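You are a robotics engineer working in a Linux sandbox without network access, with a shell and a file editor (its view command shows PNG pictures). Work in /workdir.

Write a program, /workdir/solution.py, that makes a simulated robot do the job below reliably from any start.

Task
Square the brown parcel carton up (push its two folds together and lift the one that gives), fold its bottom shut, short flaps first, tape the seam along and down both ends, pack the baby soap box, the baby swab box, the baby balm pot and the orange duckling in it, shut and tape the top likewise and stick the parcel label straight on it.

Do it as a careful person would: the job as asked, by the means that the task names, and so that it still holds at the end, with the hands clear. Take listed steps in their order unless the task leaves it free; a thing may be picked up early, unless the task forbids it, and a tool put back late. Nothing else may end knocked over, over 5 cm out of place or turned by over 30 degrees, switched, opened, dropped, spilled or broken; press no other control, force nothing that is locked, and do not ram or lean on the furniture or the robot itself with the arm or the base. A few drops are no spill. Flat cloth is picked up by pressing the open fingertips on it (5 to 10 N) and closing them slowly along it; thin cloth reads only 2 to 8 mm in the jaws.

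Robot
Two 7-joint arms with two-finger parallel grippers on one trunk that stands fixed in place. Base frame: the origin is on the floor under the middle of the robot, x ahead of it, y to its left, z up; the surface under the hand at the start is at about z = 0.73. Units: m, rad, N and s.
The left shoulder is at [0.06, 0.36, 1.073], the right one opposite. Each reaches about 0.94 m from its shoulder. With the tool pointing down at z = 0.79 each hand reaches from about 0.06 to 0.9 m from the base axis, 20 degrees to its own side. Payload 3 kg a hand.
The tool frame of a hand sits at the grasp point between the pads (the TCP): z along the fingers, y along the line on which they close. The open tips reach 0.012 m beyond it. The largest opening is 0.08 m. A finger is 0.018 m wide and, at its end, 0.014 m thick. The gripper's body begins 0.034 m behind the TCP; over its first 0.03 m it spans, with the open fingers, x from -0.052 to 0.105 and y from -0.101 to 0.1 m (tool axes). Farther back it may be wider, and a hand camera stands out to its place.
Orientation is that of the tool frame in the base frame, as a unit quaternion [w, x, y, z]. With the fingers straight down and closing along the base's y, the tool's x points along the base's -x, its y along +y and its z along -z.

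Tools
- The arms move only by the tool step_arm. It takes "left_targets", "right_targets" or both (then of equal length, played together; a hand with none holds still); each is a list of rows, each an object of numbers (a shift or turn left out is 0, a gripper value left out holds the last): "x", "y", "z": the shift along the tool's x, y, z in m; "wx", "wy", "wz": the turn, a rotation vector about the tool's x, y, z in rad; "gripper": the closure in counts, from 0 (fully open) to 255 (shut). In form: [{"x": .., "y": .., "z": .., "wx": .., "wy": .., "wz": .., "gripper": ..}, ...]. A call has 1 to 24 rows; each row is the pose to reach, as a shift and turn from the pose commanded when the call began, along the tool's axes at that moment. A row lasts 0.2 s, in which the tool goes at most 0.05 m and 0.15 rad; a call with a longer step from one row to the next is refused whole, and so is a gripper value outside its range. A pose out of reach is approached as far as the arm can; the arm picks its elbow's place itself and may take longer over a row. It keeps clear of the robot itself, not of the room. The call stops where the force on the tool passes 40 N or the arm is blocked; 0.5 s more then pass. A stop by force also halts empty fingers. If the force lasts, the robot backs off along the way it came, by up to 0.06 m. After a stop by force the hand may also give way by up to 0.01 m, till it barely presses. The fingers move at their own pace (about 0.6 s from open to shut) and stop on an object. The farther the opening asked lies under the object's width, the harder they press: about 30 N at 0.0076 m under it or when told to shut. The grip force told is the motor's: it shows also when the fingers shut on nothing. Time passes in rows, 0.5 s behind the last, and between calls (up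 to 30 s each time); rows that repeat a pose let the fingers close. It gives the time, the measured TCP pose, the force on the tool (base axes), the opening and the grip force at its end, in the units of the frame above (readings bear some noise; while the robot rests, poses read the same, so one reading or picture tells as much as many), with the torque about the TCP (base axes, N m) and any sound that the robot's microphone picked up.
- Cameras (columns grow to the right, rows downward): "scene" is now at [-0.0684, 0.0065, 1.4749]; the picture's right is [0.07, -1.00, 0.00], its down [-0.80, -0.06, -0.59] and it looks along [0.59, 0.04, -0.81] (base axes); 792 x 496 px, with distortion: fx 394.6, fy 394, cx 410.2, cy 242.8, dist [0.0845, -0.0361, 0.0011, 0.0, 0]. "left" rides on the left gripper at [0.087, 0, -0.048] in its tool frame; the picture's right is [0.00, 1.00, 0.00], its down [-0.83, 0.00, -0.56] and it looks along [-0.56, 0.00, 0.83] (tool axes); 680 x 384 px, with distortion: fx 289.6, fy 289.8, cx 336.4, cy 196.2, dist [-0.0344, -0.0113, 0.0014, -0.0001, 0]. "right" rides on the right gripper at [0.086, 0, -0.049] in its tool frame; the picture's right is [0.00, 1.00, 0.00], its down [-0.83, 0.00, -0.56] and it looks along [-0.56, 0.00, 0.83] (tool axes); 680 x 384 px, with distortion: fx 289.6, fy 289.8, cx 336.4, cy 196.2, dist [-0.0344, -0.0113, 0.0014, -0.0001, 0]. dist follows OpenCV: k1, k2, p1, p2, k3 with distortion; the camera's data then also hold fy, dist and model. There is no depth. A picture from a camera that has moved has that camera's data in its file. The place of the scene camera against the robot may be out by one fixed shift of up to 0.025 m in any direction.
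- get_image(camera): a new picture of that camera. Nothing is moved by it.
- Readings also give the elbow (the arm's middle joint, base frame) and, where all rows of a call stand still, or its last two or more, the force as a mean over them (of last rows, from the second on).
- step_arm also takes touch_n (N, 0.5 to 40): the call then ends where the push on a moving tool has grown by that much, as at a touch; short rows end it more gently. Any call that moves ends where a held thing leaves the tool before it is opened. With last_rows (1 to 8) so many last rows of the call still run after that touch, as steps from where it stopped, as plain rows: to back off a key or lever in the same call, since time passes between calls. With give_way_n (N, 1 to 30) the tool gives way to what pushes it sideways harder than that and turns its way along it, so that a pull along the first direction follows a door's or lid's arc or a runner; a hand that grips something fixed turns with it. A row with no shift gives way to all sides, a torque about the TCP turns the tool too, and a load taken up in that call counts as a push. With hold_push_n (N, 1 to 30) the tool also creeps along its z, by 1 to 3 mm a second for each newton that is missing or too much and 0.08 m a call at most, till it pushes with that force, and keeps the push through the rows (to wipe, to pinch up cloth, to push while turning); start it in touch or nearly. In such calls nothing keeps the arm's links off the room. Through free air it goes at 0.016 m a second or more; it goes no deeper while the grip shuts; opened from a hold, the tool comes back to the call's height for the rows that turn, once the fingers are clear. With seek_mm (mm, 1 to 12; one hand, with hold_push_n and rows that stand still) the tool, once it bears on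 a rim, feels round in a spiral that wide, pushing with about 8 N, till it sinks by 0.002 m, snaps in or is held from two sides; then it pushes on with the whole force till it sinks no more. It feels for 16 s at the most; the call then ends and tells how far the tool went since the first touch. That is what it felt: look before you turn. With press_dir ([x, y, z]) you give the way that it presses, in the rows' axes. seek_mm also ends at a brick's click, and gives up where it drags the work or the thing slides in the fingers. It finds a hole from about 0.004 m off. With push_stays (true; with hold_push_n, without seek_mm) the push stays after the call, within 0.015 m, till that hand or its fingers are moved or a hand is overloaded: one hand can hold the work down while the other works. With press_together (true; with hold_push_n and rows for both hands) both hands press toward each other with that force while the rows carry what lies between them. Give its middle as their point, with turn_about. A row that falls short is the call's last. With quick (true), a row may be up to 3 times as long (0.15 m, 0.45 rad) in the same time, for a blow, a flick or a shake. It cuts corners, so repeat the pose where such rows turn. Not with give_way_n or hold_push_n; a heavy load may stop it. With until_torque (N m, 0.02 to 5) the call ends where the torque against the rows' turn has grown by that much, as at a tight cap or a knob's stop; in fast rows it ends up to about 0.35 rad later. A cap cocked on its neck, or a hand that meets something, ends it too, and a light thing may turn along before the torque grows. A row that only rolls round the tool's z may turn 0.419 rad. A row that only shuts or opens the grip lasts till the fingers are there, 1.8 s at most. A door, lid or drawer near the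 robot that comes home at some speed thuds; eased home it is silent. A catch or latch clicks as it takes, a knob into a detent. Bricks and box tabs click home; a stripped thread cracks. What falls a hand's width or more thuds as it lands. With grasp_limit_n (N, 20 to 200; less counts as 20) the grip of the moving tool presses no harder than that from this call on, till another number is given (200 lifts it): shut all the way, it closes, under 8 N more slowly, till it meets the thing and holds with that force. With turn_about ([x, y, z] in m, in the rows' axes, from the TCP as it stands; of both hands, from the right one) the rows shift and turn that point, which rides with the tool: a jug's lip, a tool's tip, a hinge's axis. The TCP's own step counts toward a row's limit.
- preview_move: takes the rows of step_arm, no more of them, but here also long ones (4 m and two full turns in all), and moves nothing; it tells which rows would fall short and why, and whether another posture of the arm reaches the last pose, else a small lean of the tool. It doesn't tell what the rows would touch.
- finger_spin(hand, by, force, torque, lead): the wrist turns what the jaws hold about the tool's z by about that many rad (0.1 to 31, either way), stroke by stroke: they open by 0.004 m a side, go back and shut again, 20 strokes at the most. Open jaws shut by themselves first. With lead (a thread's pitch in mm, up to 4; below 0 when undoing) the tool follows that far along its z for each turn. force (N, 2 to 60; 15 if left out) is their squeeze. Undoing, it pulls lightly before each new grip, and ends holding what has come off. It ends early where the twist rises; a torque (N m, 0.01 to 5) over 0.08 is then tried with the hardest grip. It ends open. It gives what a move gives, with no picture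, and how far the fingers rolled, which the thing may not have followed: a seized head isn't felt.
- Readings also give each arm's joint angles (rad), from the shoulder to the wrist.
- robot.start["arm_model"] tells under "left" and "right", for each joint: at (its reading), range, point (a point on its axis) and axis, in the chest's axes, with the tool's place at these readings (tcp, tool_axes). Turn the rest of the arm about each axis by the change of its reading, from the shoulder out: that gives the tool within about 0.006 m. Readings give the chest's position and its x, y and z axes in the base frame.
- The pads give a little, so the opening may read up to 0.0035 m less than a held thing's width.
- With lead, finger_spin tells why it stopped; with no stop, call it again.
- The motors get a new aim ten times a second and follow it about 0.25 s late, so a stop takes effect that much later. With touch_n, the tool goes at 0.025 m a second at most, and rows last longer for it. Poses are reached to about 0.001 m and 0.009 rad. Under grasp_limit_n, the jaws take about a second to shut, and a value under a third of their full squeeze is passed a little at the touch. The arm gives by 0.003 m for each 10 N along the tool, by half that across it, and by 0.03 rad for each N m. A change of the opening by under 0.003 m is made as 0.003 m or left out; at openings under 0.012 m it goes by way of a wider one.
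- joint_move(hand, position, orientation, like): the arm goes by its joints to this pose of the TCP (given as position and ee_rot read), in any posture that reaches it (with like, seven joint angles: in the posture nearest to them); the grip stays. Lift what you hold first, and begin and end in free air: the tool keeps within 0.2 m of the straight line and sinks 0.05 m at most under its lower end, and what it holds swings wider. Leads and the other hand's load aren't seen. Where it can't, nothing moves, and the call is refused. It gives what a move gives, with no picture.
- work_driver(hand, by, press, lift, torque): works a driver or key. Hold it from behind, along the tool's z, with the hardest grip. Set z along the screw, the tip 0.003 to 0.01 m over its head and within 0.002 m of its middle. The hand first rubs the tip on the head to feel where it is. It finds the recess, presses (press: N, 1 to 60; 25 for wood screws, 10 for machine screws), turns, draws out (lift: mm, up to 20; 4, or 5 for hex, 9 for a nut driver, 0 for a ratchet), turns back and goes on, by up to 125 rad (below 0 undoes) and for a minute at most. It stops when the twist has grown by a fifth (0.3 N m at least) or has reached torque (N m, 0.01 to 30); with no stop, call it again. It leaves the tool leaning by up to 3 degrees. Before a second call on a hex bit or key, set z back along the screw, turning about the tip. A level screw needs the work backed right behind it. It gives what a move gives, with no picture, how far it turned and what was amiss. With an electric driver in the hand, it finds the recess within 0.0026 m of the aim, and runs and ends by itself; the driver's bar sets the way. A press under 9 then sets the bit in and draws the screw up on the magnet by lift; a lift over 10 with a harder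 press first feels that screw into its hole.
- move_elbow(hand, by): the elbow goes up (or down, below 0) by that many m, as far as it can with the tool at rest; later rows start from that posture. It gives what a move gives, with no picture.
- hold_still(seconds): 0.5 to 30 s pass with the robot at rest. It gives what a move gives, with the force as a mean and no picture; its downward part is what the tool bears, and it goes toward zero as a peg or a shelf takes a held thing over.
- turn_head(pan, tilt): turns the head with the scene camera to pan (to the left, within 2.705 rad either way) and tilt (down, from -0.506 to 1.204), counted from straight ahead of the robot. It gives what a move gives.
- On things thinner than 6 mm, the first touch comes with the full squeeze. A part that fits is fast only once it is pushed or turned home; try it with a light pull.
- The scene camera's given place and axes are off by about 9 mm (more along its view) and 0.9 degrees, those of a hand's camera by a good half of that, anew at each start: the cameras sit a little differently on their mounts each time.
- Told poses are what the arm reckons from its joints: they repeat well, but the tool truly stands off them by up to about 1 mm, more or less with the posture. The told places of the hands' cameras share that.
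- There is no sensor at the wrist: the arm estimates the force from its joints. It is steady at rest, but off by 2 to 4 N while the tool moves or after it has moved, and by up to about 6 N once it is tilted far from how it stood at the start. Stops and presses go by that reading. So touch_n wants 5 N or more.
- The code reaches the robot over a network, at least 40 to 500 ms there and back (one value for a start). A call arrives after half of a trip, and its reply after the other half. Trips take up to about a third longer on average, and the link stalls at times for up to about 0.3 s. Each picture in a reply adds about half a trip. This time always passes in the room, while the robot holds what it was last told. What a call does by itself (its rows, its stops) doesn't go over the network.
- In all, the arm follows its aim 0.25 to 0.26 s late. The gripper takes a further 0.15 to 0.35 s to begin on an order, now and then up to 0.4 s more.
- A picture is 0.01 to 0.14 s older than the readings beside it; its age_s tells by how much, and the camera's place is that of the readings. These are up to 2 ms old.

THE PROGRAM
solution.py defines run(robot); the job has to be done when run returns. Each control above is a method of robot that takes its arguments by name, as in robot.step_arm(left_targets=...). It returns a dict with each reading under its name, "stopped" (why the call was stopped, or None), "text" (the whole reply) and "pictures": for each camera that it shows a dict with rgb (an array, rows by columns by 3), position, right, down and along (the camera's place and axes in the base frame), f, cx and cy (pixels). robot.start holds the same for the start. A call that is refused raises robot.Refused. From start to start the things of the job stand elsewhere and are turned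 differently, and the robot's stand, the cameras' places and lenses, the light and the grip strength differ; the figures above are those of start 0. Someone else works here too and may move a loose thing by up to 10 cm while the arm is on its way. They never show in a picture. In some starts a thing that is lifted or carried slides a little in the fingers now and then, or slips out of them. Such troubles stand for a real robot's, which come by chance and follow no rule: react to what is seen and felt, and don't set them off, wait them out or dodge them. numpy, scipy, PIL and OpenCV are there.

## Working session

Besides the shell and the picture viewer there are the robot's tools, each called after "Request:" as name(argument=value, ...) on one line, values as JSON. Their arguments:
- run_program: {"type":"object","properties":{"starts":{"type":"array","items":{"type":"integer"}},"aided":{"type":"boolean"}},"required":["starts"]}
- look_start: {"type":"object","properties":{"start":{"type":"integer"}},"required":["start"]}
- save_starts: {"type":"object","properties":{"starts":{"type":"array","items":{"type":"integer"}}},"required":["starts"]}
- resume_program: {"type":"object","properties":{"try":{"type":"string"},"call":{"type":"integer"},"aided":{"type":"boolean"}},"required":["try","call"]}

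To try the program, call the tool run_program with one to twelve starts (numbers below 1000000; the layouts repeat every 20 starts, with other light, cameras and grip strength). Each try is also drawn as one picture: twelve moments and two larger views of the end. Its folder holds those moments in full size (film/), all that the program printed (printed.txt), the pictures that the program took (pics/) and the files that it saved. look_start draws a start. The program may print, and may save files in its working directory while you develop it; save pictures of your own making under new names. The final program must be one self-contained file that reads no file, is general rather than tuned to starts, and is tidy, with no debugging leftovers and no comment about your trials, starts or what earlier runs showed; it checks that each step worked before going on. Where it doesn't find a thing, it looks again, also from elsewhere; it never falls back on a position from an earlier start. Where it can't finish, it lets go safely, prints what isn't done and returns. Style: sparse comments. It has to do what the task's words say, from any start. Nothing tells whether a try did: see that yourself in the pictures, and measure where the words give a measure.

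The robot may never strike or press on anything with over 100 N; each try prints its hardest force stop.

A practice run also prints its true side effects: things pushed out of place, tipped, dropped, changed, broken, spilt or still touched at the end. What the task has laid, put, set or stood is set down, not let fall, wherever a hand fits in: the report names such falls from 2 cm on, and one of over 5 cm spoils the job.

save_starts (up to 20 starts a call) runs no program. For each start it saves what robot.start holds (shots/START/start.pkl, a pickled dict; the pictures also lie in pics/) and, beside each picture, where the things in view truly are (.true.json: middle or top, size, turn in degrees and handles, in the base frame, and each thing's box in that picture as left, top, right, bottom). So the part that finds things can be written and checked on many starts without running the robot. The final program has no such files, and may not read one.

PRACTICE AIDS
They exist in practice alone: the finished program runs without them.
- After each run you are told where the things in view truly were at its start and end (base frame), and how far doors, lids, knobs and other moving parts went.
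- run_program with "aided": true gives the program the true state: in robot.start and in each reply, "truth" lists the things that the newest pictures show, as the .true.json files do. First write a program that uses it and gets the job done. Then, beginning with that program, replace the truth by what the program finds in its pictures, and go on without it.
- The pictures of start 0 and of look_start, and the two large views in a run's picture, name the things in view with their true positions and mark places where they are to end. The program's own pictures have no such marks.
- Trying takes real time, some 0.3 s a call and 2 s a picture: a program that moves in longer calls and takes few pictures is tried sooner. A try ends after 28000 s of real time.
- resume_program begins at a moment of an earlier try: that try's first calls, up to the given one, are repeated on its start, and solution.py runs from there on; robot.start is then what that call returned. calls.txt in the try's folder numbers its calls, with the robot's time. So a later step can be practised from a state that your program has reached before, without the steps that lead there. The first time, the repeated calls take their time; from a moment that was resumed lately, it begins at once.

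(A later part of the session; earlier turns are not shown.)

```bash
cd /workdir; cat src/b_see.py
```

```text
# Shapes. A model maps its parameters (x, y, yaw, ...) to convex parts, each a list of points.

def block(xs, ys, zs):
    return np.array(list(itertools.product(xs, ys, zs)), float)


def drum(x, y, radius, zs):
    return np.array([(x + radius * cos(a), y + radius * sin(a), z) for a in range(0, 360, 18) for z in zs])


def egg(centre, radii):
    return centre + radii * np.array([(cos(a) * cos(b), sin(a) * cos(b), sin(b))
                                      for a in range(0, 360, 24) for b in range(-75, 76, 30)])


def sheet(corner, side, other):
    return corner + block((0, 1), (0, 1), (-0.00175, 0.00175)) @ np.array([side, other, unit(np.cross(side, other))])


def placed(pose, parts):
    R = rot(Z, pose[2])
    return [vec(pose[0], pose[1], TABLE) + part @ R.T for part in parts]


def rigid(*parts):
    return lambda pose: placed(pose, parts)


def lying_carton(pose):
    """Placed by its near fold; pose[3] is the angle in that fold."""
    long, short, fold = 0.21 * X, 0.15 * vec(cos(pose[3]), 0, sin(pose[3])), 0.00175 * Z
    return placed(pose, [sheet(corner - half * Y, side, 2 * half * Y) for corner, side, half in (
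        (fold, long, 0.1305), (fold + long, short, 0.1265), (3 * fold, short, 0.1265), (3 * fold + short, long, 0.1305))])


def standing_carton(height):
    """pose[3] is the corner's angle, pose[4:] the inward bend of the upper flaps: two short ones, two long ones."""
    def model(pose):
        axes = np.array([X, vec(cos(pose[3]), sin(pose[3]), 0), Z])
        parts = [block((-0.1085, 0.1085), (-0.0783, 0.0783), (0, height - 0.002)) @ axes]
        for (k, s), bend in zip(itertools.product((0, 1), (-1, 1)), pose[4:]):
            out, along = s * axes[k], axes[1 - k] * (0.074, 0.105)[k]
            hinge = out * (0.1065, 0.0765)[k] + (height - (0.004, 0)[k]) * Z
            parts.append(sheet(hinge - along, 2 * along, 0.0755 * (Z * cos(bend) - out * sin(bend))))
        return placed(pose, parts)
    return model


# Colours. Each maps log(R/G), log(G/B) and the brightness to evidence from -1 to 1.

def least(*terms):
    return np.clip(np.minimum.reduce(terms), -1, 1)


def wood(a, b, v):
    return least((a + b - 0.25) / 0.1, (v - 30) / 20)


def card(a, b, v):
    warm = np.clip(least((a + b - 0.28) / 0.1, (a - 0.25 * (a + b)) / 0.04, (v - 20) / 15), 0, 1)
    return warm * least((0.445 - a / np.maximum(a + b, 0.1)) / 0.04) - 0.6 * (1 - warm)


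def tape_brown(a, b, v):
    return least((a + b - 0.72) / 0.12, (a - 0.25) / 0.05)


def blue(a, b, v):
    return least((-a - b - 0.3) / 0.3, (-b - 0.12) / 0.15, (v - 40) / 20)


def yellow(a, b, v):
    return least((b - a - 0.5) / 0.4, (a + 0.1) / 0.1)


def teal(a, b, v):
    return least((-a - 0.25) / 0.4, (b + 0.28) / 0.1)


def pale(a, b, v):
    return least((0.17 - b) / 0.15, (a + 0.2) / 0.1, (v - 60) / 25)


def orange(a, b, v):
    return least((a - 0.45) / 0.15, (b - 0.2) / 0.1)


def white(a, b, v):
    return least((v * np.exp(-np.maximum(a + b, 0)) - 120) / 70)


class View:
    """A picture without distortion, and where it was taken from."""

    def __init__(self, camera, picture):
        self.camera = camera
        self.K = np.array([[picture['f'], 0, picture['cx']], [0, picture['fy'], picture['cy']], [0, 0, 1]])
        self.rgb = cv2.undistort(np.ascontiguousarray(picture['rgb']), self.K, vec(*picture['dist']))
        self.eye = vec(*picture['position'])
        self.R = np.column_stack([picture['right'], picture['down'], picture['along']])
        smooth = cv2.GaussianBlur(self.rgb.astype(np.float32), (0, 0), 0.7)
        self.tints = -np.diff(np.log(smooth + 4))
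        self.value = smooth.max(2)
        self.maps = {}

    def correct(self, mount, cast):
        self.eye, self.R = self.eye + self.R @ mount[:3], self.R @ Rotation.from_rotvec(mount[3:]).as_matrix()
        self.tints -= cast
        return self

    def depth(self, points):
        return (points - self.eye) @ self.R[:, 2]

    def project(self, points):
        q = (points - self.eye) @ (self.R @ self.K.T)
        return q[..., :2] / np.maximum(q[..., 2:], 0.01)

    def rays(self, pixels):
        rays = np.c_[pixels, np.ones(len(pixels))] @ np.linalg.inv(self.K).T
        return rays / np.linalg.norm(rays, axis=1)[:, None]

    def sees(self, pixels):
        return np.all((pixels > 2) & (pixels < vec(*self.rgb.shape[1::-1]) - 3), -1)

    def evidence(self, colour, blur=0):
        if (colour, blur) not in self.maps:
            sharp = colour(self.tints[..., 0], self.tints[..., 1], self.value).astype(np.float32)
            self.maps[colour, blur] = cv2.GaussianBlur(sharp, (0, 0), blur) if blur else sharp
        return self.maps[colour, blur]

    def sample(self, colour, pixels, blur=0):
        return ndimage.map_coordinates(self.evidence(colour, blur), [pixels[..., 1], pixels[..., 0]], order=1)

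    def silhouette(self, parts):
        """The parts' mask, their points' pixels, and the edges of each part's hull as pairs of indices."""
        pixels = self.project(np.vstack(parts))
        mask = np.zeros(self.rgb.shape[:2], np.uint8)
        edges, first = [], 0
        for part in parts:
            hull = first + cv2.convexHull(pixels[first:first + len(part)].astype(np.float32), returnPoints=False)[:, 0]
            cv2.fillConvexPoly(mask, np.int32(pixels[hull] * 16), 1, shift=4)
            edges += zip(hull, np.roll(hull, -1))
            first += len(part)
        return mask, pixels, np.array(edges).T

    def cover(self, parts, colour):
        return self.evidence(colour)[self.silhouette(parts)[0] > 0].sum()

    def outline(self, parts, count):
        """About count places on the silhouette, as weights on the parts' points, and the outward normals there."""
        mask, pixels, (i, j) = self.silhouette(parts)
        lengths = np.linalg.norm(pixels[j] - pixels[i], axis=1)
        ends = np.cumsum(lengths)
        way = np.linspace(0, ends[-1], 8 * count + 2)[1:-1]
        k = np.searchsorted(ends, way)
        t, rows = (ends[k] - way) / lengths[k], np.arange(len(k))
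        weights = np.zeros((len(k), len(pixels)))
        weights[rows, i[k]], weights[rows, j[k]] = t, 1 - t
        normals = (pixels[j] - pixels[i])[k, ::-1] * (1, -1) / lengths[k, None]
        free = np.all([ndimage.map_coordinates(mask, (weights @ pixels + d * normals).T[::-1], order=0) == 0 for d in (2, 5)], 0)
        keep = np.nonzero(free)[0]
        keep = keep[::max(1, len(keep) // count)]
        depths = self.depth(np.vstack(parts))
        weights = weights[keep] / np.maximum(depths, 0.01)
        return weights / weights.sum(1)[:, None], normals[keep]


def fit(model, guess, spread, views, colour, reach):
    """Move the model until its outline lies on the colour's borders. Gives the pose and the share that agrees."""
    guess, spread = vec(*guess), vec(*spread)
    x = np.zeros(len(guess) + 1)    # in units of spread; the last is how far the blur swells the outline
    for reach in np.geomspace(reach, 0.003, 7):
        pose = guess + x[:-1] * spread
        parts = model(pose)
        points = np.vstack(parts)
        nudged = np.array([np.vstack(model(pose + d)) for d in 1e-3 * np.diag(spread)])
        slopes, gaps, weights, agree = [], [], [], []
        for view in views:
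            mix, normals = view.outline(parts, 120)
            seen = view.sees(view.project(mix @ points)) & (view.depth(mix @ points) > 0.04)
            if not seen.any():
                continue
            mix, normals = mix[seen], normals[seen]
            at = view.project(mix @ points)
            scale = view.K[0, 0] / np.median(view.depth(mix @ points))
            span = int(max(3, reach * scale))
            w = max(3, span // 2)
            profile = view.sample(colour, at[:, None] + (np.arange(-span - w, span + w) + 0.5)[:, None] * normals[:, None])
            total = np.pad(np.cumsum(profile, 1), ((0, 0), (1, 0)))
            step = (2 * total[:, w:-w] - total[:, :-2 * w] - total[:, 2 * w:]) / (2 * w)
            offsets = np.arange(-span, span + 1)
            best = np.argmax(step * (1 - 0.3 * (offsets / span) ** 2), 1)
            peak = step[np.arange(len(best)), best]
            near = np.maximum(step - 0.6 * peak[:, None], 0) * (abs(offsets - offsets[best, None]) <= w) + 1e-9
            gap = near @ offsets / near.sum(1) - 0.2 * x[-1]
            slopes.append(np.c_[np.sum((view.project(mix @ nudged) - at) * normals, -1).T * 1e3, np.full(len(at), 0.2)] / span)
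            gaps.append(gap / span)
            weights.append(np.clip(2 * peak - 0.3, 0, 1) * (0.2 if view.camera == 'scene' else 1))
            agree.append((peak > 0.25) & (abs(gap) < 1.5 + 0.001 * scale))
        if not gaps:
            return guess, 0.0
        slopes, gaps, weights = np.vstack(slopes), np.concatenate(gaps), np.concatenate(weights)
        dx = np.zeros(len(x))
        for width in (1, 0.5, 0.3, 0.3):
            w = 4 * weights / (1 + ((gaps - slopes @ dx) / width) ** 2) ** 2
            dx = np.linalg.solve(slopes.T * w @ slopes + np.eye(len(x)), slopes.T @ (w * gaps) - x)
        x += dx
    return guess + x[:-1] * spread, np.concatenate(agree).mean()


def search(model, guess, spread, views, colour, step, radius, turns=(0,)):
    """Try the model all over a square round the guess and refine the best few places."""
    grid = np.arange(-radius, radius + step / 2, step)
    shifts = block(grid, grid, (0,))
    poses, scores = [], []
    for turn in turns:
        pose = vec(*guess) + turn * np.eye(len(guess))[2]
        parts, score = model(pose), 0
        for view in views:
            mix, normals = view.outline(parts, 30)
            points = mix @ np.vstack(parts)
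            across = normals @ view.R[:, :2].T * step
            blur = round(0.5 * step * view.K[0, 0] / max(view.eye[2] - points[:, 2].mean(), 0.1) + 0.5)
            for side in (-1, 1):
                score -= side * view.sample(colour, view.project(shifts[:, None] + points + side * across), blur).sum(1)
        poses.append(pose + np.pad(shifts[:, :2], ((0, 0), (0, len(pose) - 2))))
        scores.append(score + np.zeros(len(shifts)))
    poses, scores, fits = np.vstack(poses), np.concatenate(scores), []
    for _ in range(3):
        pose = poses[np.argmax(scores)]
        fits.append(fit(model, pose, spread, views, colour, 2 * step))
        scores[(np.linalg.norm(poses[:, :2] - pose[:2], axis=1) < 2.5 * step) & (abs(poses[:, 2] - pose[2]) < 15)] = -np.inf
    return max(fits, key=lambda found: found[1])


def mount_errors(views):
    """How each camera sits off its told pose: the shifts and turns that make the rays to shared features meet."""
    sift, features = cv2.SIFT_create(contrastThreshold=0.012), []
    for view in views:
        points, marks = sift.detectAndCompute(cv2.cvtColor(view.rgb, cv2.COLOR_RGB2GRAY), None)
        features.append((view.rays(np.array([p.pt for p in points]) - 0.25), np.sqrt(marks / marks.sum(1)[:, None]),
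                         np.array([p.size for p in points])))
    pairs = []
    for (i, one), (j, two) in itertools.combinations(enumerate(views), 2):
        if np.linalg.norm(one.eye - two.eye) < 0.03:
            continue
        (rays1, marks1, sizes1), (rays2, marks2, sizes2) = features[i], features[j]
        planes = np.cross(two.eye - one.eye, rays1 @ one.R.T)
        astray = abs(planes @ two.R @ rays2.T) > 0.05 * np.linalg.norm(planes, axis=1)[:, None]
        unlike = np.sqrt(np.maximum(2 - 2 * marks1 @ marks2.T, 0)) + 2 * astray
        best, (first, second) = unlike.argmin(1), np.partition(unlike, 1)[:, :2].T
        for k in np.nonzero((first < 0.75 * second) & (first < 0.45) & (unlike.argmin(0)[best] == np.arange(len(best))))[0]:
            pairs.append((i, j, rays1[k], rays2[best[k]], max(sizes1[k], sizes2[best[k]])))
    scales = np.repeat([[0.004, 0.007], [0.004, 0.007], [0.015, 0.015]], 3, 1)
    cameras = [CAMERAS.index(view.camera) for view in views]
    eyes, Rs = np.array([view.eye for view in views]), np.array([view.R for view in views])

    def meet(x, i, j, rays1, rays2):
        errors = (x.reshape(3, 6) * scales)[cameras]
        eye, R = eyes + np.einsum('nij,nj->ni', Rs, errors[:, :3]), Rs @ Rotation.from_rotvec(errors[:, 3:]).as_matrix()
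        a, b, base = np.einsum('nij,nj->ni', R[i], rays1), np.einsum('nij,nj->ni', R[j], rays2), eye[j] - eye[i]
        normal = np.cross(a, b)
        sine = np.linalg.norm(normal, axis=1) + 1e-9
        far1, far2 = (np.sum(np.cross(base, ray) * normal, 1) / sine ** 2 for ray in (b, a))
        return np.sum(base * normal, 1) / sine, far1, far2, eye[i] + a * far1[:, None], sine

    *matches, sizes = map(np.array, zip(*pairs))
    x = np.zeros(18)
    _, far1, far2, points, sine = meet(x, *matches)
    keep = (far1 > 0.15) & (far2 > 0.15) & (abs(points[:, 2] - TABLE - 0.135) < 0.165) & (points[:, 0] < 1.05) & (sine > 0.1)
    matches, noise = [m[keep] for m in matches], (np.hypot(far1, far2) * (0.25 + 0.06 * sizes) / 290)[keep]
    for width in (8, 3, 1.2):
        x = least_squares(lambda x: np.r_[meet(x, *matches)[0] / noise, x], x, loss='cauchy', f_scale=width).x
    return dict(zip(CAMERAS, x.reshape(3, 6) * scales))


def colour_cast(views):
    """The camera's tint, from how the wood of the table looks in it."""
    points = block(np.arange(0.25, 0.8, 0.01), np.arange(-0.8, 0.5, 0.01), (TABLE,))
    tints = []
    for view in views:
        pixels = view.project(points)
        u, v = np.int32(pixels[view.sees(pixels)]).T
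        tints.append(cv2.blur(view.tints, (5, 5))[v, u])
    a, b = np.vstack(tints).T
    warm = (abs(a + b - 0.55) < 0.25) & (abs(a - b) < 0.2)
    table = warm & (a - b > np.percentile((a - b)[warm], 65) - 0.04)
    return vec(np.median(a[table]) - 0.245, np.median(b[table]) - 0.26)


class Thing:
    """What a thing looks like, how to look at it, and its pose as last seen."""

    def __init__(self, name, hand, model, colour, pose, spread, step, turns, vantages):
        self.name, self.hand, self.model, self.colour = name, hand, model, colour
        self.pose, self.spread, self.step, self.turns, self.vantages = vec(*pose), spread, step, turns, vantages
        self.views = []

    @property
    def place(self):
        return vec(self.pose[0], self.pose[1], 0)

    @property
    def yaw(self):
        return self.pose[2]

    def middle(self):
        points = np.vstack(self.model(self.pose))
        return (points.min(0) + points.max(0)) / 2

    def match(self, views, radius):
        return search(self.model, self.pose, self.spread, views, self.colour, self.step, radius, self.turns)


class Gift(Thing):
    """pose[3] is the height of its foot over the table."""

    def __init__(self, name, parts, colour, turns, **packing):
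        super().__init__(name, 'left', lambda pose: [part + pose[3] * Z for part in placed(pose, parts)], colour,
                         (0.5, 0.15, 0, BOARD), (0.02, 0.02, 30, 0.003), 0.008, turns, [(-45, 0.07, 0.25)])
        self.size = np.ptp(np.vstack(parts), axis=0)
        self.__dict__.update(packing)


class Box(Thing):
    """The squared carton, standing with its upper hinges at the given height."""

    def __init__(self, height):
        self.height = height
        super().__init__('carton', 'right', standing_carton(height), card, (0, 0, 0, 90, 0, 0, 0, 0),
                         (0.03, 0.03, 10, 3, 8, 8, 8, 8), 0.015, (0, -15, 15, -30, 30),
                         [(yaw, 0.21, 0.27 + height / 2) for yaw in (135, -45)])

    @property
    def rim(self):
        return self.place + (TABLE + self.height) * Z

    @property
    def shorts(self):
        return self.pose[4:6]

    @property
    def longs(self):
        return self.pose[6:]

    def toward(self, way):
        """Its long and its short axis, each pointing that way."""
        return [axis if axis @ way >= 0 else -axis for axis in rot(Z, self.yaw).T[:2]]

    def long(self, side):
        return self.longs[int(rot(Z, self.yaw)[:, 1] @ side > 0)]

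    def match(self, views, radius):
        pose, share = super().match(views, radius)
        bends = np.arange(-70, 91, 10.0)
        for k in range(4, 8):
            tries = [np.r_[pose[:k], bend, pose[k + 1:]] for bend in (pose[k], *bends)]
            pose = max(tries, key=lambda p: sum(v.cover(self.model(p), card) for v in views) - 8 * abs(p[k] - pose[k]))
        return fit(self.model, pose, self.spread, views, card, 0.012)


class Eyes:
    """Finds things by fitting their shapes to the pictures of the hands' cameras."""

    def __init__(self, arms):
        self.arms = arms
        self.errors = {}

    def snap(self, camera):
        view = View(camera, self.arms.robot.get_image(camera=camera)['pictures'][camera])
        return view.correct(*self.errors[camera]) if self.errors else view

    def look(self, hand, point, yaw, offset, height):
        """Take a picture of the point from that far back along yaw and that high."""
        R = down(yaw, 28 - np.degrees(np.arctan2(offset, height)))
        tcp = point - offset * rot(Z, yaw) @ X + height * Z - R @ vec(0.087, 0, -0.048)
        shoulder = vec(0.06, 0.36 * SIDE[hand], tcp[2] - 0.2 * R[2, 2])
        wrist = tcp - 0.2 * R[:, 2] - shoulder
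        tcp += np.clip(np.linalg.norm(wrist), 0.36, 0.72) * unit(wrist) - wrist
        self.arms.rest('left' if hand == 'right' else 'right')
        self.arms.travel({hand: (tcp, R)}, height=max(1.0, min(CLEAR, tcp[2])), grip=OPEN if self.arms.opening(hand) < 0.07 else None)
        return self.snap(hand)

    def survey(self):
        """Look over the table from all sides, and learn the cameras' errors from it."""
        self.arms.rest()
        views = [self.snap('scene')]
        for hand, stops in SURVEY.items():
            for x, y, yaw, tilt in stops:
                self.arms.travel({hand: (vec(x, y, CLEAR), down(yaw, tilt))})
                views.append(self.snap(hand))
            self.arms.rest(hand)
        mounts = mount_errors(views)
        self.errors = {c: (mounts[c], colour_cast([v for v in views if v.camera == c])) for c in CAMERAS}
        return [view.correct(*self.errors[view.camera]) for view in views][1:]

    def find(self, *forms):
        """Look for a thing where it was, then farther around. Gives the one of its forms that fits best."""
        first = forms[0]
        for attempt in range(4):
            aim, wide = first.middle(), attempt == 2
            vantages = [(yaw * SIDE[first.hand], 0.05, 1.2 - aim[2]) for yaw in (0, -90)] if wide else first.vantages
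            views = [self.look(first.hand, aim, *vantage) for vantage in vantages]
            pose, share, thing = max(((*form.match(views, 0.32 if wide else 0.12), form) for form in forms), key=lambda m: m[1])
            if share > FOUND:
                thing.pose, thing.views, first = pose, views, thing
                if not wide and np.linalg.norm((thing.middle() - aim)[:2]) < 0.05:
                    return thing
        raise Setback('the %s is not to be found' % first.name)

    def confirm(self, thing, *cameras):
        """A last look from where the hands are now: the thing must still be in its place."""
        views = [self.snap(camera) for camera in cameras]

    def seen(self, views, colour, points):
        """The share of the points that have the colour in the view that shows them best."""
        return max(np.mean(view.sample(colour, view.project(points)) > 0) for view in views)


def border(views, start, way, along):
    """How far from start, going that way, the table top begins."""
    steps = np.arange(0, 0.45, 0.002)
    points = start + steps[:, None, None] * way + np.linspace(-1, 1, 21)[:, None] * along
    total = np.zeros(len(steps))
    for view in views:
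        pixels = view.project(points)
        total += (view.sample(wood, pixels) * (pixels[..., 1] < 280)).sum(1)
    return steps[np.argmin(np.cumsum(total))]
```

```bash
cd /workdir; cat src/c_job.py; cat src/d_run.py
```

```text
# The gun's frame: origin on the roller's axis, x from the handle to the roller, z up as it lies.
GUN_GRIP = vec(-0.181, 0.033, 0)


def gun_grasp(roller, R):
    """The hand leans till it all but rests on the handle, so that the gun cannot sag."""
    return roller + R @ GUN_GRIP, R @ down(0, -18)


class Job:
    def __init__(self, robot):
        self.arms = Arms(robot)
        self.eyes = Eyes(self.arms)
        self.move, self.travel = self.arms.move, self.arms.travel

    def plan(self):
        """Choose where to work: in reach of both arms, clear of the table's edge and the gifts."""
        self.arms.rest()
        self.edge, board = self.eyes.survey()

        def first_clear(places):
            return next((p for p in places if np.linalg.norm(board[:, :2] - p[:2], axis=1).min() > 0.15), places[-1])

        self.spot = first_clear([vec(max(0.46, self.edge + 0.115), y, 0) for y in np.arange(-0.16, -0.32, -0.005)])
        self.tape_spot = first_clear([vec(0.06, -0.36, 0) + 0.447 * rot(Z, a) @ X for a in range(25, 5, -1)])
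        self.tape_yaw = self.arms.azimuth('right', self.tape_spot) + 9
        self.flip_spot = vec(max(0.48, self.edge + 0.12), min(-0.16, board[:, 1].min() - 0.2), 0)
        self.gun_home = None

    # The tape gun

    def take_gun(self):
        roller, yaw = self.eyes.gun()
        grasp = gun_grasp(roller, rot(Z, yaw))
        self.travel({'right': shifted(grasp, 0.06 * Z)}, height=0.9, grip=70)
        self.move({'right': grasp}, speed=0.06)
        if abs(self.arms.grip('right', SHUT) - 0.022) > 0.004:
            raise Setback('the gun is not in the hand')
        self.move({'right': shifted(grasp, 0.1 * Z)}, speed=0.08)
        self.gun_home = self.gun_home or (roller, yaw)

    def put_gun(self, roller, yaw):
        grasp = gun_grasp(roller, rot(Z, yaw))
        self.move({'right': shifted(grasp, 0.08 * Z)}, speed=0.12, spin=25)
        self.move({'right': shifted(grasp, 0.002 * Z)}, speed=0.05)
        self.arms.grip('right', 70)
        self.move({'right': shifted(grasp, 0.15 * Z)})

    def gun_park(self):
        x = max(0.6, self.edge + 0.33)
        return vec(x, min(self.spot[1] - 0.5, self.gun_home[0][1]), TABLE + 0.029), 0

    def clear_gun(self):
        self.take_gun()
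        self.put_gun(*self.gun_park())

    # Squaring up

    def fetch_flat(self):
        """Slide the flat carton in front of the hands, fingertips on both rows of flaps."""
        flat = self.eyes.flat()
        start, end = flat.fold + 0.2 * flat.u, vec(max(0.28, self.edge) + 0.2, self.spot[1], 0)

        def touch(point, yaw, lift=0.0):
            return {h: by_tips(point + rot(Z, yaw) @ vec(0, 0.105 * s, TABLE + 0.0045 + lift), down(yaw - 90 * s, -4))
                    for h, s in SIDE.items()}

        self.travel(touch(start, flat.yaw, 0.03), height=0.95, grip=60)
        self.move(touch(start, flat.yaw), speed=0.03)
        aside = vec(start[0], end[1], 0) * 0.3 + end * 0.7
        self.move(together(touch(aside, flat.yaw * 0.6), touch(end, 0)), speed=0.05, spin=15)
        self.move(touch(end, 0, 0.1))

    def break_flat(self):
        """Push the two folds together and lift the far one."""
        flat = self.eyes.flat()
        u, n = flat.u, np.cross(Z, flat.u)

        def pinch(angle, gap, lift=0.0):
            lean, overlap = np.interp(angle, (15, 50), (5, 12)), np.interp(angle, (10, 40), (0, 0.012))
            near = flat.fold - (0.009 + gap) * u + (TABLE + 0.0008 + 0.009 * sin(lean) + lift) * Z
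            far = flat.fold + (0.219 + 0.15 * cos(angle) + gap) * u
            far += (TABLE + 0.0008 + 0.15 * (sin(angle) - sin(2)) - overlap + lift) * Z
            return {'left': by_tips(near, down(flat.yaw, -lean)), 'right': by_tips(far, down(flat.yaw))}

        aside = dict(pinch(20, 0.025, 0.1), left=shifted(pinch(20, 0.025, 0.1)['left'], 0.2 * Y))
        self.travel(aside, height=0.95, grip=SHUT)
        self.move(pinch(2, 0.015, 0.03))
        self.move(together(pinch(2, 0.015), pinch(2, 0.002)), speed=0.05)
        self.move(together(pinch(2, -0.011), pinch(7, -0.012), pinch(12, -0.011)), speed=0.015)
        self.eyes.log('12')
        self.move(together(pinch(20, -0.008), pinch(30, -0.004), *[pinch(a, -0.003) for a in (40, 50, 60)]), speed=0.04)
        self.eyes.log('60')
        self.move(together(pinch(50, 0), pinch(40, 0), pinch(30, 0), pinch(20, 0.005), pinch(20, 0.02),
                           pinch(20, 0.025, 0.1)), speed=0.06)
        self.move(aside)

    def square_up(self):
        """Lift the carton by a bottom flap and bend it well past square against the left hand."""
        flat = self.eyes.flat()
        if flat.angle < 15:
            raise Setback('the carton is still flat')
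        u, n = flat.u, np.cross(Z, flat.u)
        R = rot(u, 45) @ down(flat.yaw + 180)
        edge = flat.fold + (0.15 * cos(flat.angle) + 0.05) * u - 0.1305 * n
        under = edge + 0.021 * n + (TABLE + 0.018) * Z - 0.04 * R[:, 1] - TIP * R[:, 2]
        self.travel({'right': (under - 0.06 * n + 0.03 * Z, R)}, height=0.95, grip=OPEN)
        self.move({'right': [(under - 0.05 * n, R), (under, R)]}, speed=0.08)
        self.move({'right': (under - 0.014 * n + 0.02 * Z, R)}, speed=0.025, grip=128)
        self.move({'right': (under - 0.028 * n + 0.05 * Z, R)}, speed=0.025, grip=SHUT)
        self.move({'right': (under - 0.028 * n + 0.25 * Z, R)}, speed=0.1)
        self.eyes.log('lifted')
        crease = self.spot + vec(0.02, 0.105, TABLE + 0.328)

        def held(angle):
            return crease + 0.05 * rot(Z, -angle) @ X, down(180 - angle)

        post = crease + vec(-0.12, 0.0175, -0.068), down(-90, -45)
        self.travel({'left': shifted(post, 0.1 * Y)}, grip=SHUT)
        self.move({'right': held(15)}, speed=0.1, spin=20)
        self.check_pinch('right')
        self.move({'left': post}, speed=0.06)
        self.move({'right': [held(a) for a in range(20, 141, 10)]}, spin=25)
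        self.arms.wait(8)
        self.eyes.log('over')
        self.move({'right': [held(a) for a in range(130, 79, -10)]}, spin=25)
        self.move({'left': shifted(post, vec(0, 0.15, 0.05))})
        self.check_pinch('right')
        stand = self.spot + vec(0.076, 0.055, TABLE + 0.243), down(90)
        self.move({'right': [at_height(stand, crease[2]), shifted(stand, 0.02 * Z)]}, speed=0.1)
        self.move({'right': shifted(stand, 0.001 * Z)}, speed=0.02)
        self.eyes.log('stand')
        self.arms.grip('right', 100)
        self.move({'right': at_height(stand, CLEAR)})

    def check_pinch(self, hand):
        if not 0.002 < self.arms.opening(hand) < 0.007:
            raise Setback('the flap is not in the fingers')

    # Flaps

    def fold_shorts(self):
        """Crease both short flaps inward at once, so that the pushes cancel."""
        box = self.eyes.box()

        def push(angle, up=0.0, out=0.0):
            poses = {}
            for h, s in SIDE.items():
                e = s * box.toward(Y)[0]
                R = frame(-Z * cos(22) - e * sin(22), box.toward(-X)[1])
                touch = box.rim + e * (0.1065 - 0.048 * sin(angle) + 0.002 * cos(angle) + out)
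                touch += Z * (-0.004 + 0.048 * cos(angle) + 0.002 * sin(angle) + up)
                poses[h] = by_tips(touch + 0.052 * R[:, 1] * np.sign(R[:, 1] @ e), R)
            return poses

        out = 0.012 + 0.07 * sin(max(0, -min(box.shorts)))
        self.travel(push(0, 0.03, out + 0.01), height=box.rim[2] + 0.12, grip=OPEN)
        self.move(push(0, 0, out), speed=0.1)
        self.move(together(*[push(a) for a in (0, 15, 30, 45, 60, 75, 90, 100, 106)]), speed=0.04)
        self.arms.wait(2)
        self.eyes.log('shorts')
        self.move(together(push(90), push(60), push(40, 0.01), push(0, 0.09, 0.08)), speed=0.1)

    def fold_longs(self):
        """The right hand keeps the short flaps down while the left rolls one long flap in and pushes the other."""
        box = self.eyes.box()
        if min(box.shorts) < 45:
            raise Setback('a short flap still stands')
        u, n = box.toward(-Y)[0], box.toward(X)[1]
        yaw = bearing(n)
        near, far = box.long(-n), box.long(n)

        def hold(z, across=-0.006, tilt=12):
            return by_tips(box.rim + across * n + z * Z, down(yaw, tilt))

        def roll(angle, back=0.0):
            radial = n * sin(angle) + Z * cos(angle)
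            return (box.rim - 0.0765 * n - (0.096 + back) * u + 0.058 * radial,
                    frame(u * cos(8) - radial * sin(8), radial))

        def push(angle, out=0.0, back=0.0):
            tips = box.rim + n * (0.076 - 0.06 * sin(angle) + (0.016 + out) * cos(angle)) - (0.085 + back) * u
            tips += Z * (0.06 * cos(angle) + (0.006 + out) * sin(angle))
            return by_tips(tips, frame(u * cos(20) - Z * sin(20), Z))

        self.arms.rise(['left'], CLEAR)
        self.arms.fly('left', at_height(roll(near, 0.1), CLEAR), (-0.3, 0.5, 0.9, 2.3, 1.6, 0.9, 0.4))
        self.travel({'right': hold(0.05)}, grip=OPEN)
        self.move({'right': hold(-0.006)}, speed=0.04)
        self.move({'left': [roll(near, 0.1), roll(near, 0.03)]}, grip=150)
        self.move({'left': roll(near)}, speed=0.05)
        self.arms.grip('left', SHUT)
        self.check_pinch('left')
        self.move({'left': [roll(a) for a in np.linspace(near, 50, 10)[1:]]}, spin=17)
        self.move({'right': [hold(0.04, 0.008), hold(0.09, 0.015)]}, speed=0.1)
        self.move({'left': [roll(a) for a in (55, 60, 65, 70)]}, spin=17)
        self.eyes.log('rolled')
        self.move({'right': [hold(0.06, -0.036, 0), hold(0.018, -0.036, 0)]}, speed=0.07)
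        self.arms.grip('left', 225)
        self.move({'left': roll(70, 0.04)}, speed=0.05)
        self.move({'right': hold(-0.005, -0.033, 0)}, speed=0.025)
        self.move({'left': [roll(70, 0.06), push(far, 0.015, 0.06), push(far, 0.012)]}, grip=SHUT)
        self.move({'left': [push(a) for a in np.linspace(far, 90, 12)]}, speed=0.04)
        self.eyes.log('pushed')
        self.move({'right': hold(0.1, -0.05, 0), 'left': push(40, 0.015)}, speed=0.08)
        self.move({'left': [push(40, 0.015, 0.08), shifted(push(40, 0.015, 0.12), 0.12 * Z)]})

    def spread(self, ends):
        """Bend the flaps on the left and the right outward, so that a hand fits in."""
        box = self.eyes.box()
        half, hinge = (0.1065, box.rim - 0.004 * Z) if ends else (0.0765, box.rim)

        def push(angle, up=0.0, inward=0.0):
            poses = {}
            for h, s in SIDE.items():
                n = s * box.toward(Y)[0 if ends else 1]
                R = frame(-n * sin(30) - Z * cos(30), n)
                off = 0.002 + inward
                touch = hinge + n * (half + 0.058 * sin(angle) - off * cos(angle))
                poses[h] = by_tips(touch + Z * (0.058 * cos(angle) + off * sin(angle) + up) - 0.009 * R[:, 0], R)
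            return poses

        self.travel(push(0, 0.05, 0.016), height=1.0, grip=SHUT)
        self.move(together(push(0, 0, 0.016), push(10, 0, 0.006), *[push(a) for a in (25, 40, 55, 70, 82)]), speed=0.05)
        self.arms.wait(2)
        self.move(together(push(55), push(35, 0, 0.005), push(20, 0.08)), speed=0.1)

    # Turning the carton

    @staticmethod
    def clamp(point, axis, half, pitch, roll=0.0):
        """Open fingertips on two opposite walls."""
        poses = {}
        for h, s in SIDE.items():
            n = s * rot(Z, axis) @ X
            up = rot(s * n, roll) @ Z
            R = frame(-n * cos(pitch) - up * sin(pitch), n * sin(pitch) - up * cos(pitch))
            poses[h] = point + n * (half + TIP * cos(pitch) + 0.009 * abs(sin(pitch))), R
        return poses

    def turn(self, yaw, spot, squeeze=0.002):
        """Slide and turn the carton between the hands, held by its long walls."""
        box = self.eyes.box()
        axis0, axis1 = wrap(box.yaw + 90, 130, 180), wrap(yaw + 90, 130, 180)
        start = box.rim - 0.022 * Z
        end = vec(spot[0], spot[1], start[2])

        def clamp(f, gap, lift=0.0):
            return self.clamp(start + (end - start) * f + lift * Z, axis0 + (axis1 - axis0) * f, 0.0785 + gap, 72)

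        self.travel(clamp(0, 0.025, 0.04), height=box.rim[2] + 0.08, grip=OPEN)
        self.move(clamp(0, 0.012), speed=0.1)
        self.move(clamp(0, -squeeze), speed=0.025)
        self.move(together(*[clamp(f, -squeeze) for f in np.linspace(0.1, 1, 10)]), speed=0.05, spin=18)
        self.eyes.log('turned')
        self.move(together(clamp(1, 0.02), clamp(1, 0.03, 0.08)), speed=0.1)
        box = self.eyes.box()
        u = box.toward(end - box.rim)[0]
        way = (end - box.rim) @ u
        if way > 0.008:
            hand = 'left' if u[0] > 0 else 'right'

            def push(x, lift=0.0):
                return self.clamp(box.rim + x * u + (lift - 0.022) * Z, bearing(-SIDE[hand] * u), 0.109, 80)[hand]

            if hand == 'left':
                self.arms.rest('right')
            self.travel({hand: push(-0.02, 0.04)}, height=box.rim[2] + 0.08, grip=OPEN)
            self.move({hand: [push(-0.012), push(way)]}, speed=0.04)
            self.move({hand: [push(way - 0.015), push(way - 0.02, 0.08)]}, speed=0.1)

    def flip(self):
        """Clamp the long walls and roll the carton over onto its taped bottom."""
        box = self.eyes.box()
        start = vec(box.rim[0], box.rim[1], TABLE + 0.102)
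        axis = wrap(box.yaw + 90, 90, 180)
        air, end = self.flip_spot + (TABLE + 0.19) * Z, self.flip_spot + (TABLE + 0.0875) * Z
        squeeze = 0.0785 - 0.0065
        above = self.clamp(vec(start[0], start[1], 1.06), axis, 0.14, 12)
        self.arms.rise(SIDE, 1.06)
        self.arms.fly('left', above['left'], (0.3, 0.2, 0.2, 2.4, 2.1, 1.3, -2.9))
        self.arms.fly('right', above['right'], (-0.3, 0.1, 0, 2.5, 1.2, 1.6, -2.9))
        self.move(together(self.clamp(start + 0.08 * Z, axis, 0.1, 12), self.clamp(start, axis, 0.092, 12)), grip=OPEN)
        self.move(self.clamp(start, axis, squeeze, 12), speed=0.015)
        self.eyes.log('clamp')
        self.move(together(self.clamp(start + 0.03 * Z, axis, squeeze, 12), self.clamp(air, 90, squeeze, 12)), speed=0.07)
        self.move(together(*[self.clamp(air, 90, squeeze, 12 - 24 * a / 180, a) for a in range(15, 181, 15)]), spin=28)
        self.eyes.log('over')
        self.move(self.clamp(end + 0.015 * Z, 90, squeeze, -12, 180), speed=0.08)
        self.move(self.clamp(end, 90, squeeze, -12, 180), speed=0.015)
        self.eyes.log('down')
        self.move(together(self.clamp(end + 0.002 * Z, 90, 0.1, -12, 180), self.clamp(end + 0.12 * Z, 90, 0.13, -12, 180),
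                           self.clamp(end + 0.28 * Z, 90, 0.2, -12, 180)), speed=0.12)
        self.arms.rest()

    def turn_open(self):
        """Lead the open carton by a short flap till it lies across the robot."""
        box = self.eyes.box()
        yaw0 = wrap(box.yaw, -45, 180)

        def pinch(rim, yaw, up=0.0):
            return rim + 0.1065 * rot(Z, yaw) @ X + (0.052 + up) * Z, down(yaw + 90)

        goal = vec(self.spot[0], self.spot[1], box.rim[2])
        self.travel({'right': pinch(box.rim, yaw0, 0.04)}, height=1.0, grip=110)
        self.move({'right': pinch(box.rim, yaw0)}, speed=0.08)
        self.arms.grip('right', SHUT)
        self.check_pinch('right')
        self.move({'right': [pinch(box.rim + (goal - box.rim) * f, yaw0 + (-90 - yaw0) * f, 0.001)
                             for f in np.linspace(0, 1, 10)]}, speed=0.05, spin=20)
        self.arms.grip('right', 110)
        self.move({'right': pinch(goal, -90, 0.1)})

    # Tape

    def tape(self):
        """Up the far end, along the seam and down the near end, the left hand holding the flaps."""
        box = self.eyes.box()
        if min(box.longs) < 30:
            raise Setback('a long flap still stands')
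        u = box.toward(X)[0]
        n, top = np.cross(Z, u), box.rim + 0.002 * Z

        def hold(z):
            return by_tips(top - 0.085 * u + z * Z, down(bearing(u)))

        def side_hold(z):
            return by_tips(top + 0.062 * n + (z + 0.005) * Z, frame(-n * sin(30) - Z * cos(30), n))

        def gun(x, z, lean, aside=0.0):
            handle = Z * cos(lean) - u * sin(lean)
            return gun_grasp(top + x * u + z * Z - aside * n, np.column_stack([-handle, np.cross(n, handle), -n]))

        self.take_gun()
        self.travel({'left': hold(0.06)}, height=top[2] + 0.09, grip=50)
        self.move({'left': hold(-0.008)}, speed=0.04)
        self.eyes.log('held')
        self.move({'right': [gun(0.05, 0.02, 0, 0.25), gun(0.15, 0.02, -5, 0.1), gun(0.14, -0.02, -10)]}, speed=0.15, spin=28)
        self.move({'right': gun(0.13, -0.048, -18)}, speed=0.08)
        self.eyes.log('start')
        free = self.arms.force('right')
        self.move({'right': gun(0.108, -0.048, -18)}, speed=0.025)
        self.eyes.log('wall')
        self.move({'right': [gun(*w) for w in ((0.108, -0.006, -18), (0.110, 0.004, -15), (0.109, 0.011, -10),
                                               (0.104, 0.013, 5), (0.096, 0.013, 14), (0.08, 0.013, 14))]},
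                  speed=0.025, spin=25)
        self.eyes.log('corner')
        self.move({'left': hold(0.02)}, speed=0.04)
        self.move({'left': [shifted(hold(0.07), 0.1 * n), side_hold(0.06), side_hold(0.008)]}, grip=OPEN)
        self.move({'left': side_hold(-0.008)}, speed=0.025)
        for x in (0.05, 0, -0.05, -0.1):
            top += np.clip(0.00035 * (self.arms.force('right')[2] - free[2] - 8), -0.003, 0.003) * Z
            self.move({'right': gun(x, 0.012, 15)}, speed=0.03)
            self.eyes.log('top %.4f' % top[2])
        for ws in (((-0.108, 0.011, 18), (-0.114, 0.010, 20), (-0.120, 0.008, 25), (-0.131, 0.001, 35), (-0.132, -0.018, 55)),
                  ((-0.122, -0.018, 55), (-0.119, -0.028, 55)), ((-0.118, -0.054, 55),), ((-0.13, -0.054, 55), (-0.145, -0.05, 45),
                  (-0.155, -0.04, 30), (-0.16, 0, 15), (-0.17, 0.04, 10))):
            self.move({'right': [gun(*w) for w in ws]}, speed=0.02, spin=17)
            self.eyes.log(str(ws[-1]))
        self.move({'left': side_hold(0.02)}, speed=0.03)
        self.move({'left': shifted(side_hold(0.15), 0.15 * n)})
        self.move({'right': gun(-0.05, 0.06, 10, 0.25)}, speed=0.15)

    # Packing

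    def pack(self, gift):
        box = self.eyes.box()
        self.arms.rest('right')
        n = box.toward(X)[1] * gift.side
        found = self.eyes.gift(gift)
        for _ in range(4):
            yaw = wrap(found.yaw + gift.turn, self.arms.azimuth('left', found.place) - 45, 180)
            grasp = found.place - gift.inset * down(yaw)[:, 0] + (gift.height - gift.depth) * Z, down(yaw, gift.tilt)
            self.travel({'left': shifted(grasp, 0.045 * Z)}, height=0.92, grip=OPEN)
            before, found = found, self.eyes.gift(gift, close=True)
            if np.linalg.norm(found.place - before.place) < 0.004:
                break
        if self.move({'left': grasp}, speed=0.025, touch_n=7):
            raise Setback('the fingers met the ' + gift.name)
        width = self.arms.grip('left', SHUT, limit=20)
        if abs(width - gift.width) > 0.006:
            raise Setback('the %s is not in the hand' % gift.name)
        R = down(bearing(n) + 180, gift.tilt)
        place = vec(box.rim[0], box.rim[1], TABLE + gift.base + gift.height - gift.depth) + (gift.across - gift.inset) * n, R
        inner = shifted(place, -0.008 * n)
        self.arms.carry('left', at_height(inner, 0.95), 1.0, speed=0.15)
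        self.eyes.log('above')
        self.move({'left': [shifted(inner, 0.03 * Z), shifted(place, 0.015 * Z), shifted(place, 0.002 * Z)]}, speed=0.04)
        self.eyes.log('placed')
        self.arms.grip('left', counts(width + 0.012))
        self.move({'left': [shifted(place, 0.02 * Z), at_height(inner, 0.97)]}, speed=0.08)

    # The label

    def label(self):
        box = self.eyes.box()
        self.arms.rest('right')
        end, heading = self.eyes.label()

        def pinch(point, u, pitch):
            return point, frame(u * cos(pitch) - Z * sin(pitch), np.cross(Z, u))

        u = rot(Z, heading) @ X
        grasp = pinch(end + 0.008 * u + 0.002 * Z, u, 45)
        self.travel({'left': shifted(grasp, -0.045 * u)}, height=0.98, grip=150)
        self.move({'left': grasp}, speed=0.05)
        self.arms.grip('left', SHUT)
        self.eyes.log('label')
        self.move({'left': shifted(grasp, 0.085 * (Z - u))}, speed=0.03)
        u = box.toward(X)[0]
        middle = box.rim + 0.002 * Z + 0.03 * box.toward(Y)[1]

        def lay(x, z, pitch=55):
            return pinch(middle + x * u + z * Z, u, pitch)

        def press(x, z, across=0.0):
            return by_tips(middle + x * u + across * np.cross(Z, u) + (z + 0.0015) * Z, down(bearing(u) + 180, -12))

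        self.arms.carry('left', lay(-0.005, 0.11, 45), 1.0)
        self.move({'left': [lay(-0.005, 0.08, 45), lay(-0.012, 0.07, 45), lay(-0.025, 0.05, 48), lay(-0.035, 0.035, 52),
                            lay(-0.042, 0.022)]}, speed=0.025)
        self.travel({'right': press(0.1, 0.06, -0.22)}, height=0.98, grip=counts(0.03))
        self.move({'right': press(0.075, 0.04)}, speed=0.1)
        self.move({'right': [press(0.045, 0.01), press(0.045, -0.003)]}, speed=0.04)
        self.eyes.log('pressed')
        self.arms.grip('left', 200)
        self.move({'left': [lay(-0.055, 0.024), lay(-0.09, 0.04), lay(-0.11, 0.07)]}, speed=0.02)
        self.eyes.log('peeled')
        self.move({'left': shifted(lay(-0.11, 0.07), 0.25 * Y)})
        self.arms.rest('left')
        self.move({'right': [press(x, z) for x in np.linspace(0.045, -0.045, 6) for z in (0.006, -0.003, 0.006)]}, speed=0.03)
        self.arms.rest('right')


def together(*steps):
    return {h: [step[h] for step in steps] for h in steps[0]}


class Gift:
    def __init__(self, name, width, height, turn, depth, tilt, side, across, inset, base):
        self.__dict__.update(locals())


GIFTS = (Gift('baby soap box', 0.052, 0.032, 0, 0.002, 28, -1, 0.028, 0.004, 0.004),
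         Gift('baby swab box', 0.074, 0.042, 90, 0.002, 30, 1, 0.044, 0.008, 0.008),
         Gift('baby balm pot', 0.051, 0.040, 0, 0.004, 24, -1, 0.026, 0.0, 0.036),
         Gift('orange duckling', 0.040, 0.047, 0, 0.024, 28, 1, 0.040, 0.002, 0.050))

def run(robot):
    if 'left_position' not in robot.start: robot.start = robot.hold_still(seconds=0.5)
    job = Job(robot)
    def upright(): job.eyes.up = True
    steps = [('plan', job.plan), ('gun', job.clear_gun), ('fetch', job.fetch_flat), ('break', job.break_flat), ('square', job.square_up),
             ('shorts', job.fold_shorts), ('longs', job.fold_longs), ('turn', lambda: job.turn(job.tape_yaw, job.tape_spot)), ('tape', job.tape),
             ('park', lambda: job.put_gun(*job.gun_park())), ('turn0', lambda: job.turn(0, job.flip_spot, 0.004)), ('flip', job.flip), ('up', upright), ('spread', lambda: job.spread(False)),
             ('open', job.turn_open), ('spread2', lambda: job.spread(True))] + [(g.name, lambda g=g: job.pack(g)) for g in GIFTS] + [
             ('shorts2', job.fold_shorts), ('longs2', job.fold_longs), ('turn2', lambda: job.turn(job.tape_yaw, job.tape_spot)), ('tape2', job.tape),
             ('park2', lambda: job.put_gun(*job.gun_park())), ('turn3', lambda: job.turn(0, vec(job.flip_spot[0], max(job.spot[1], job.gun_home[0][1] + 0.25), 0), 0.004)), ('label', job.label), ('home', lambda: (job.take_gun(), job.put_gun(*job.gun_home))), ('end', job.eyes.box)]
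    names = [n for n, _ in steps]
    if FIRST != 'plan':
        job.__dict__.update(STATE); job.eyes.up = names.index(FIRST) > names.index('up')
    calls = [int(FIRST != 'plan')]
    for m in ('step_arm', 'joint_move', 'hold_still', 'get_image', 'turn_head', 'move_elbow'):
        def w(f):
            def g(**k):
                calls[0] += 1; return f(**k)
            return g
        setattr(robot, m, w(getattr(robot, m)))
    for name, step in steps[names.index(FIRST):names.index(LAST) + 1]:
        print('==', name, 'call', calls[0], 't=%.0f' % job.arms.now['time_s'])
        job.eyes.spot = getattr(job, 'spot', None)
        try: step()
        except Setback as e:
            print('SETBACK', name, e, job.arms.now['left_joint angles'], job.arms.now['right_joint angles'], job.arms.pose('left')[0], job.arms.pose('right')[0]); job.eyes.log('x'); break
        if name == 'gun': print('STATE', {k: getattr(job, k) for k in 'edge spot gun_home tape_yaw tape_spot flip_spot'.split()})
```

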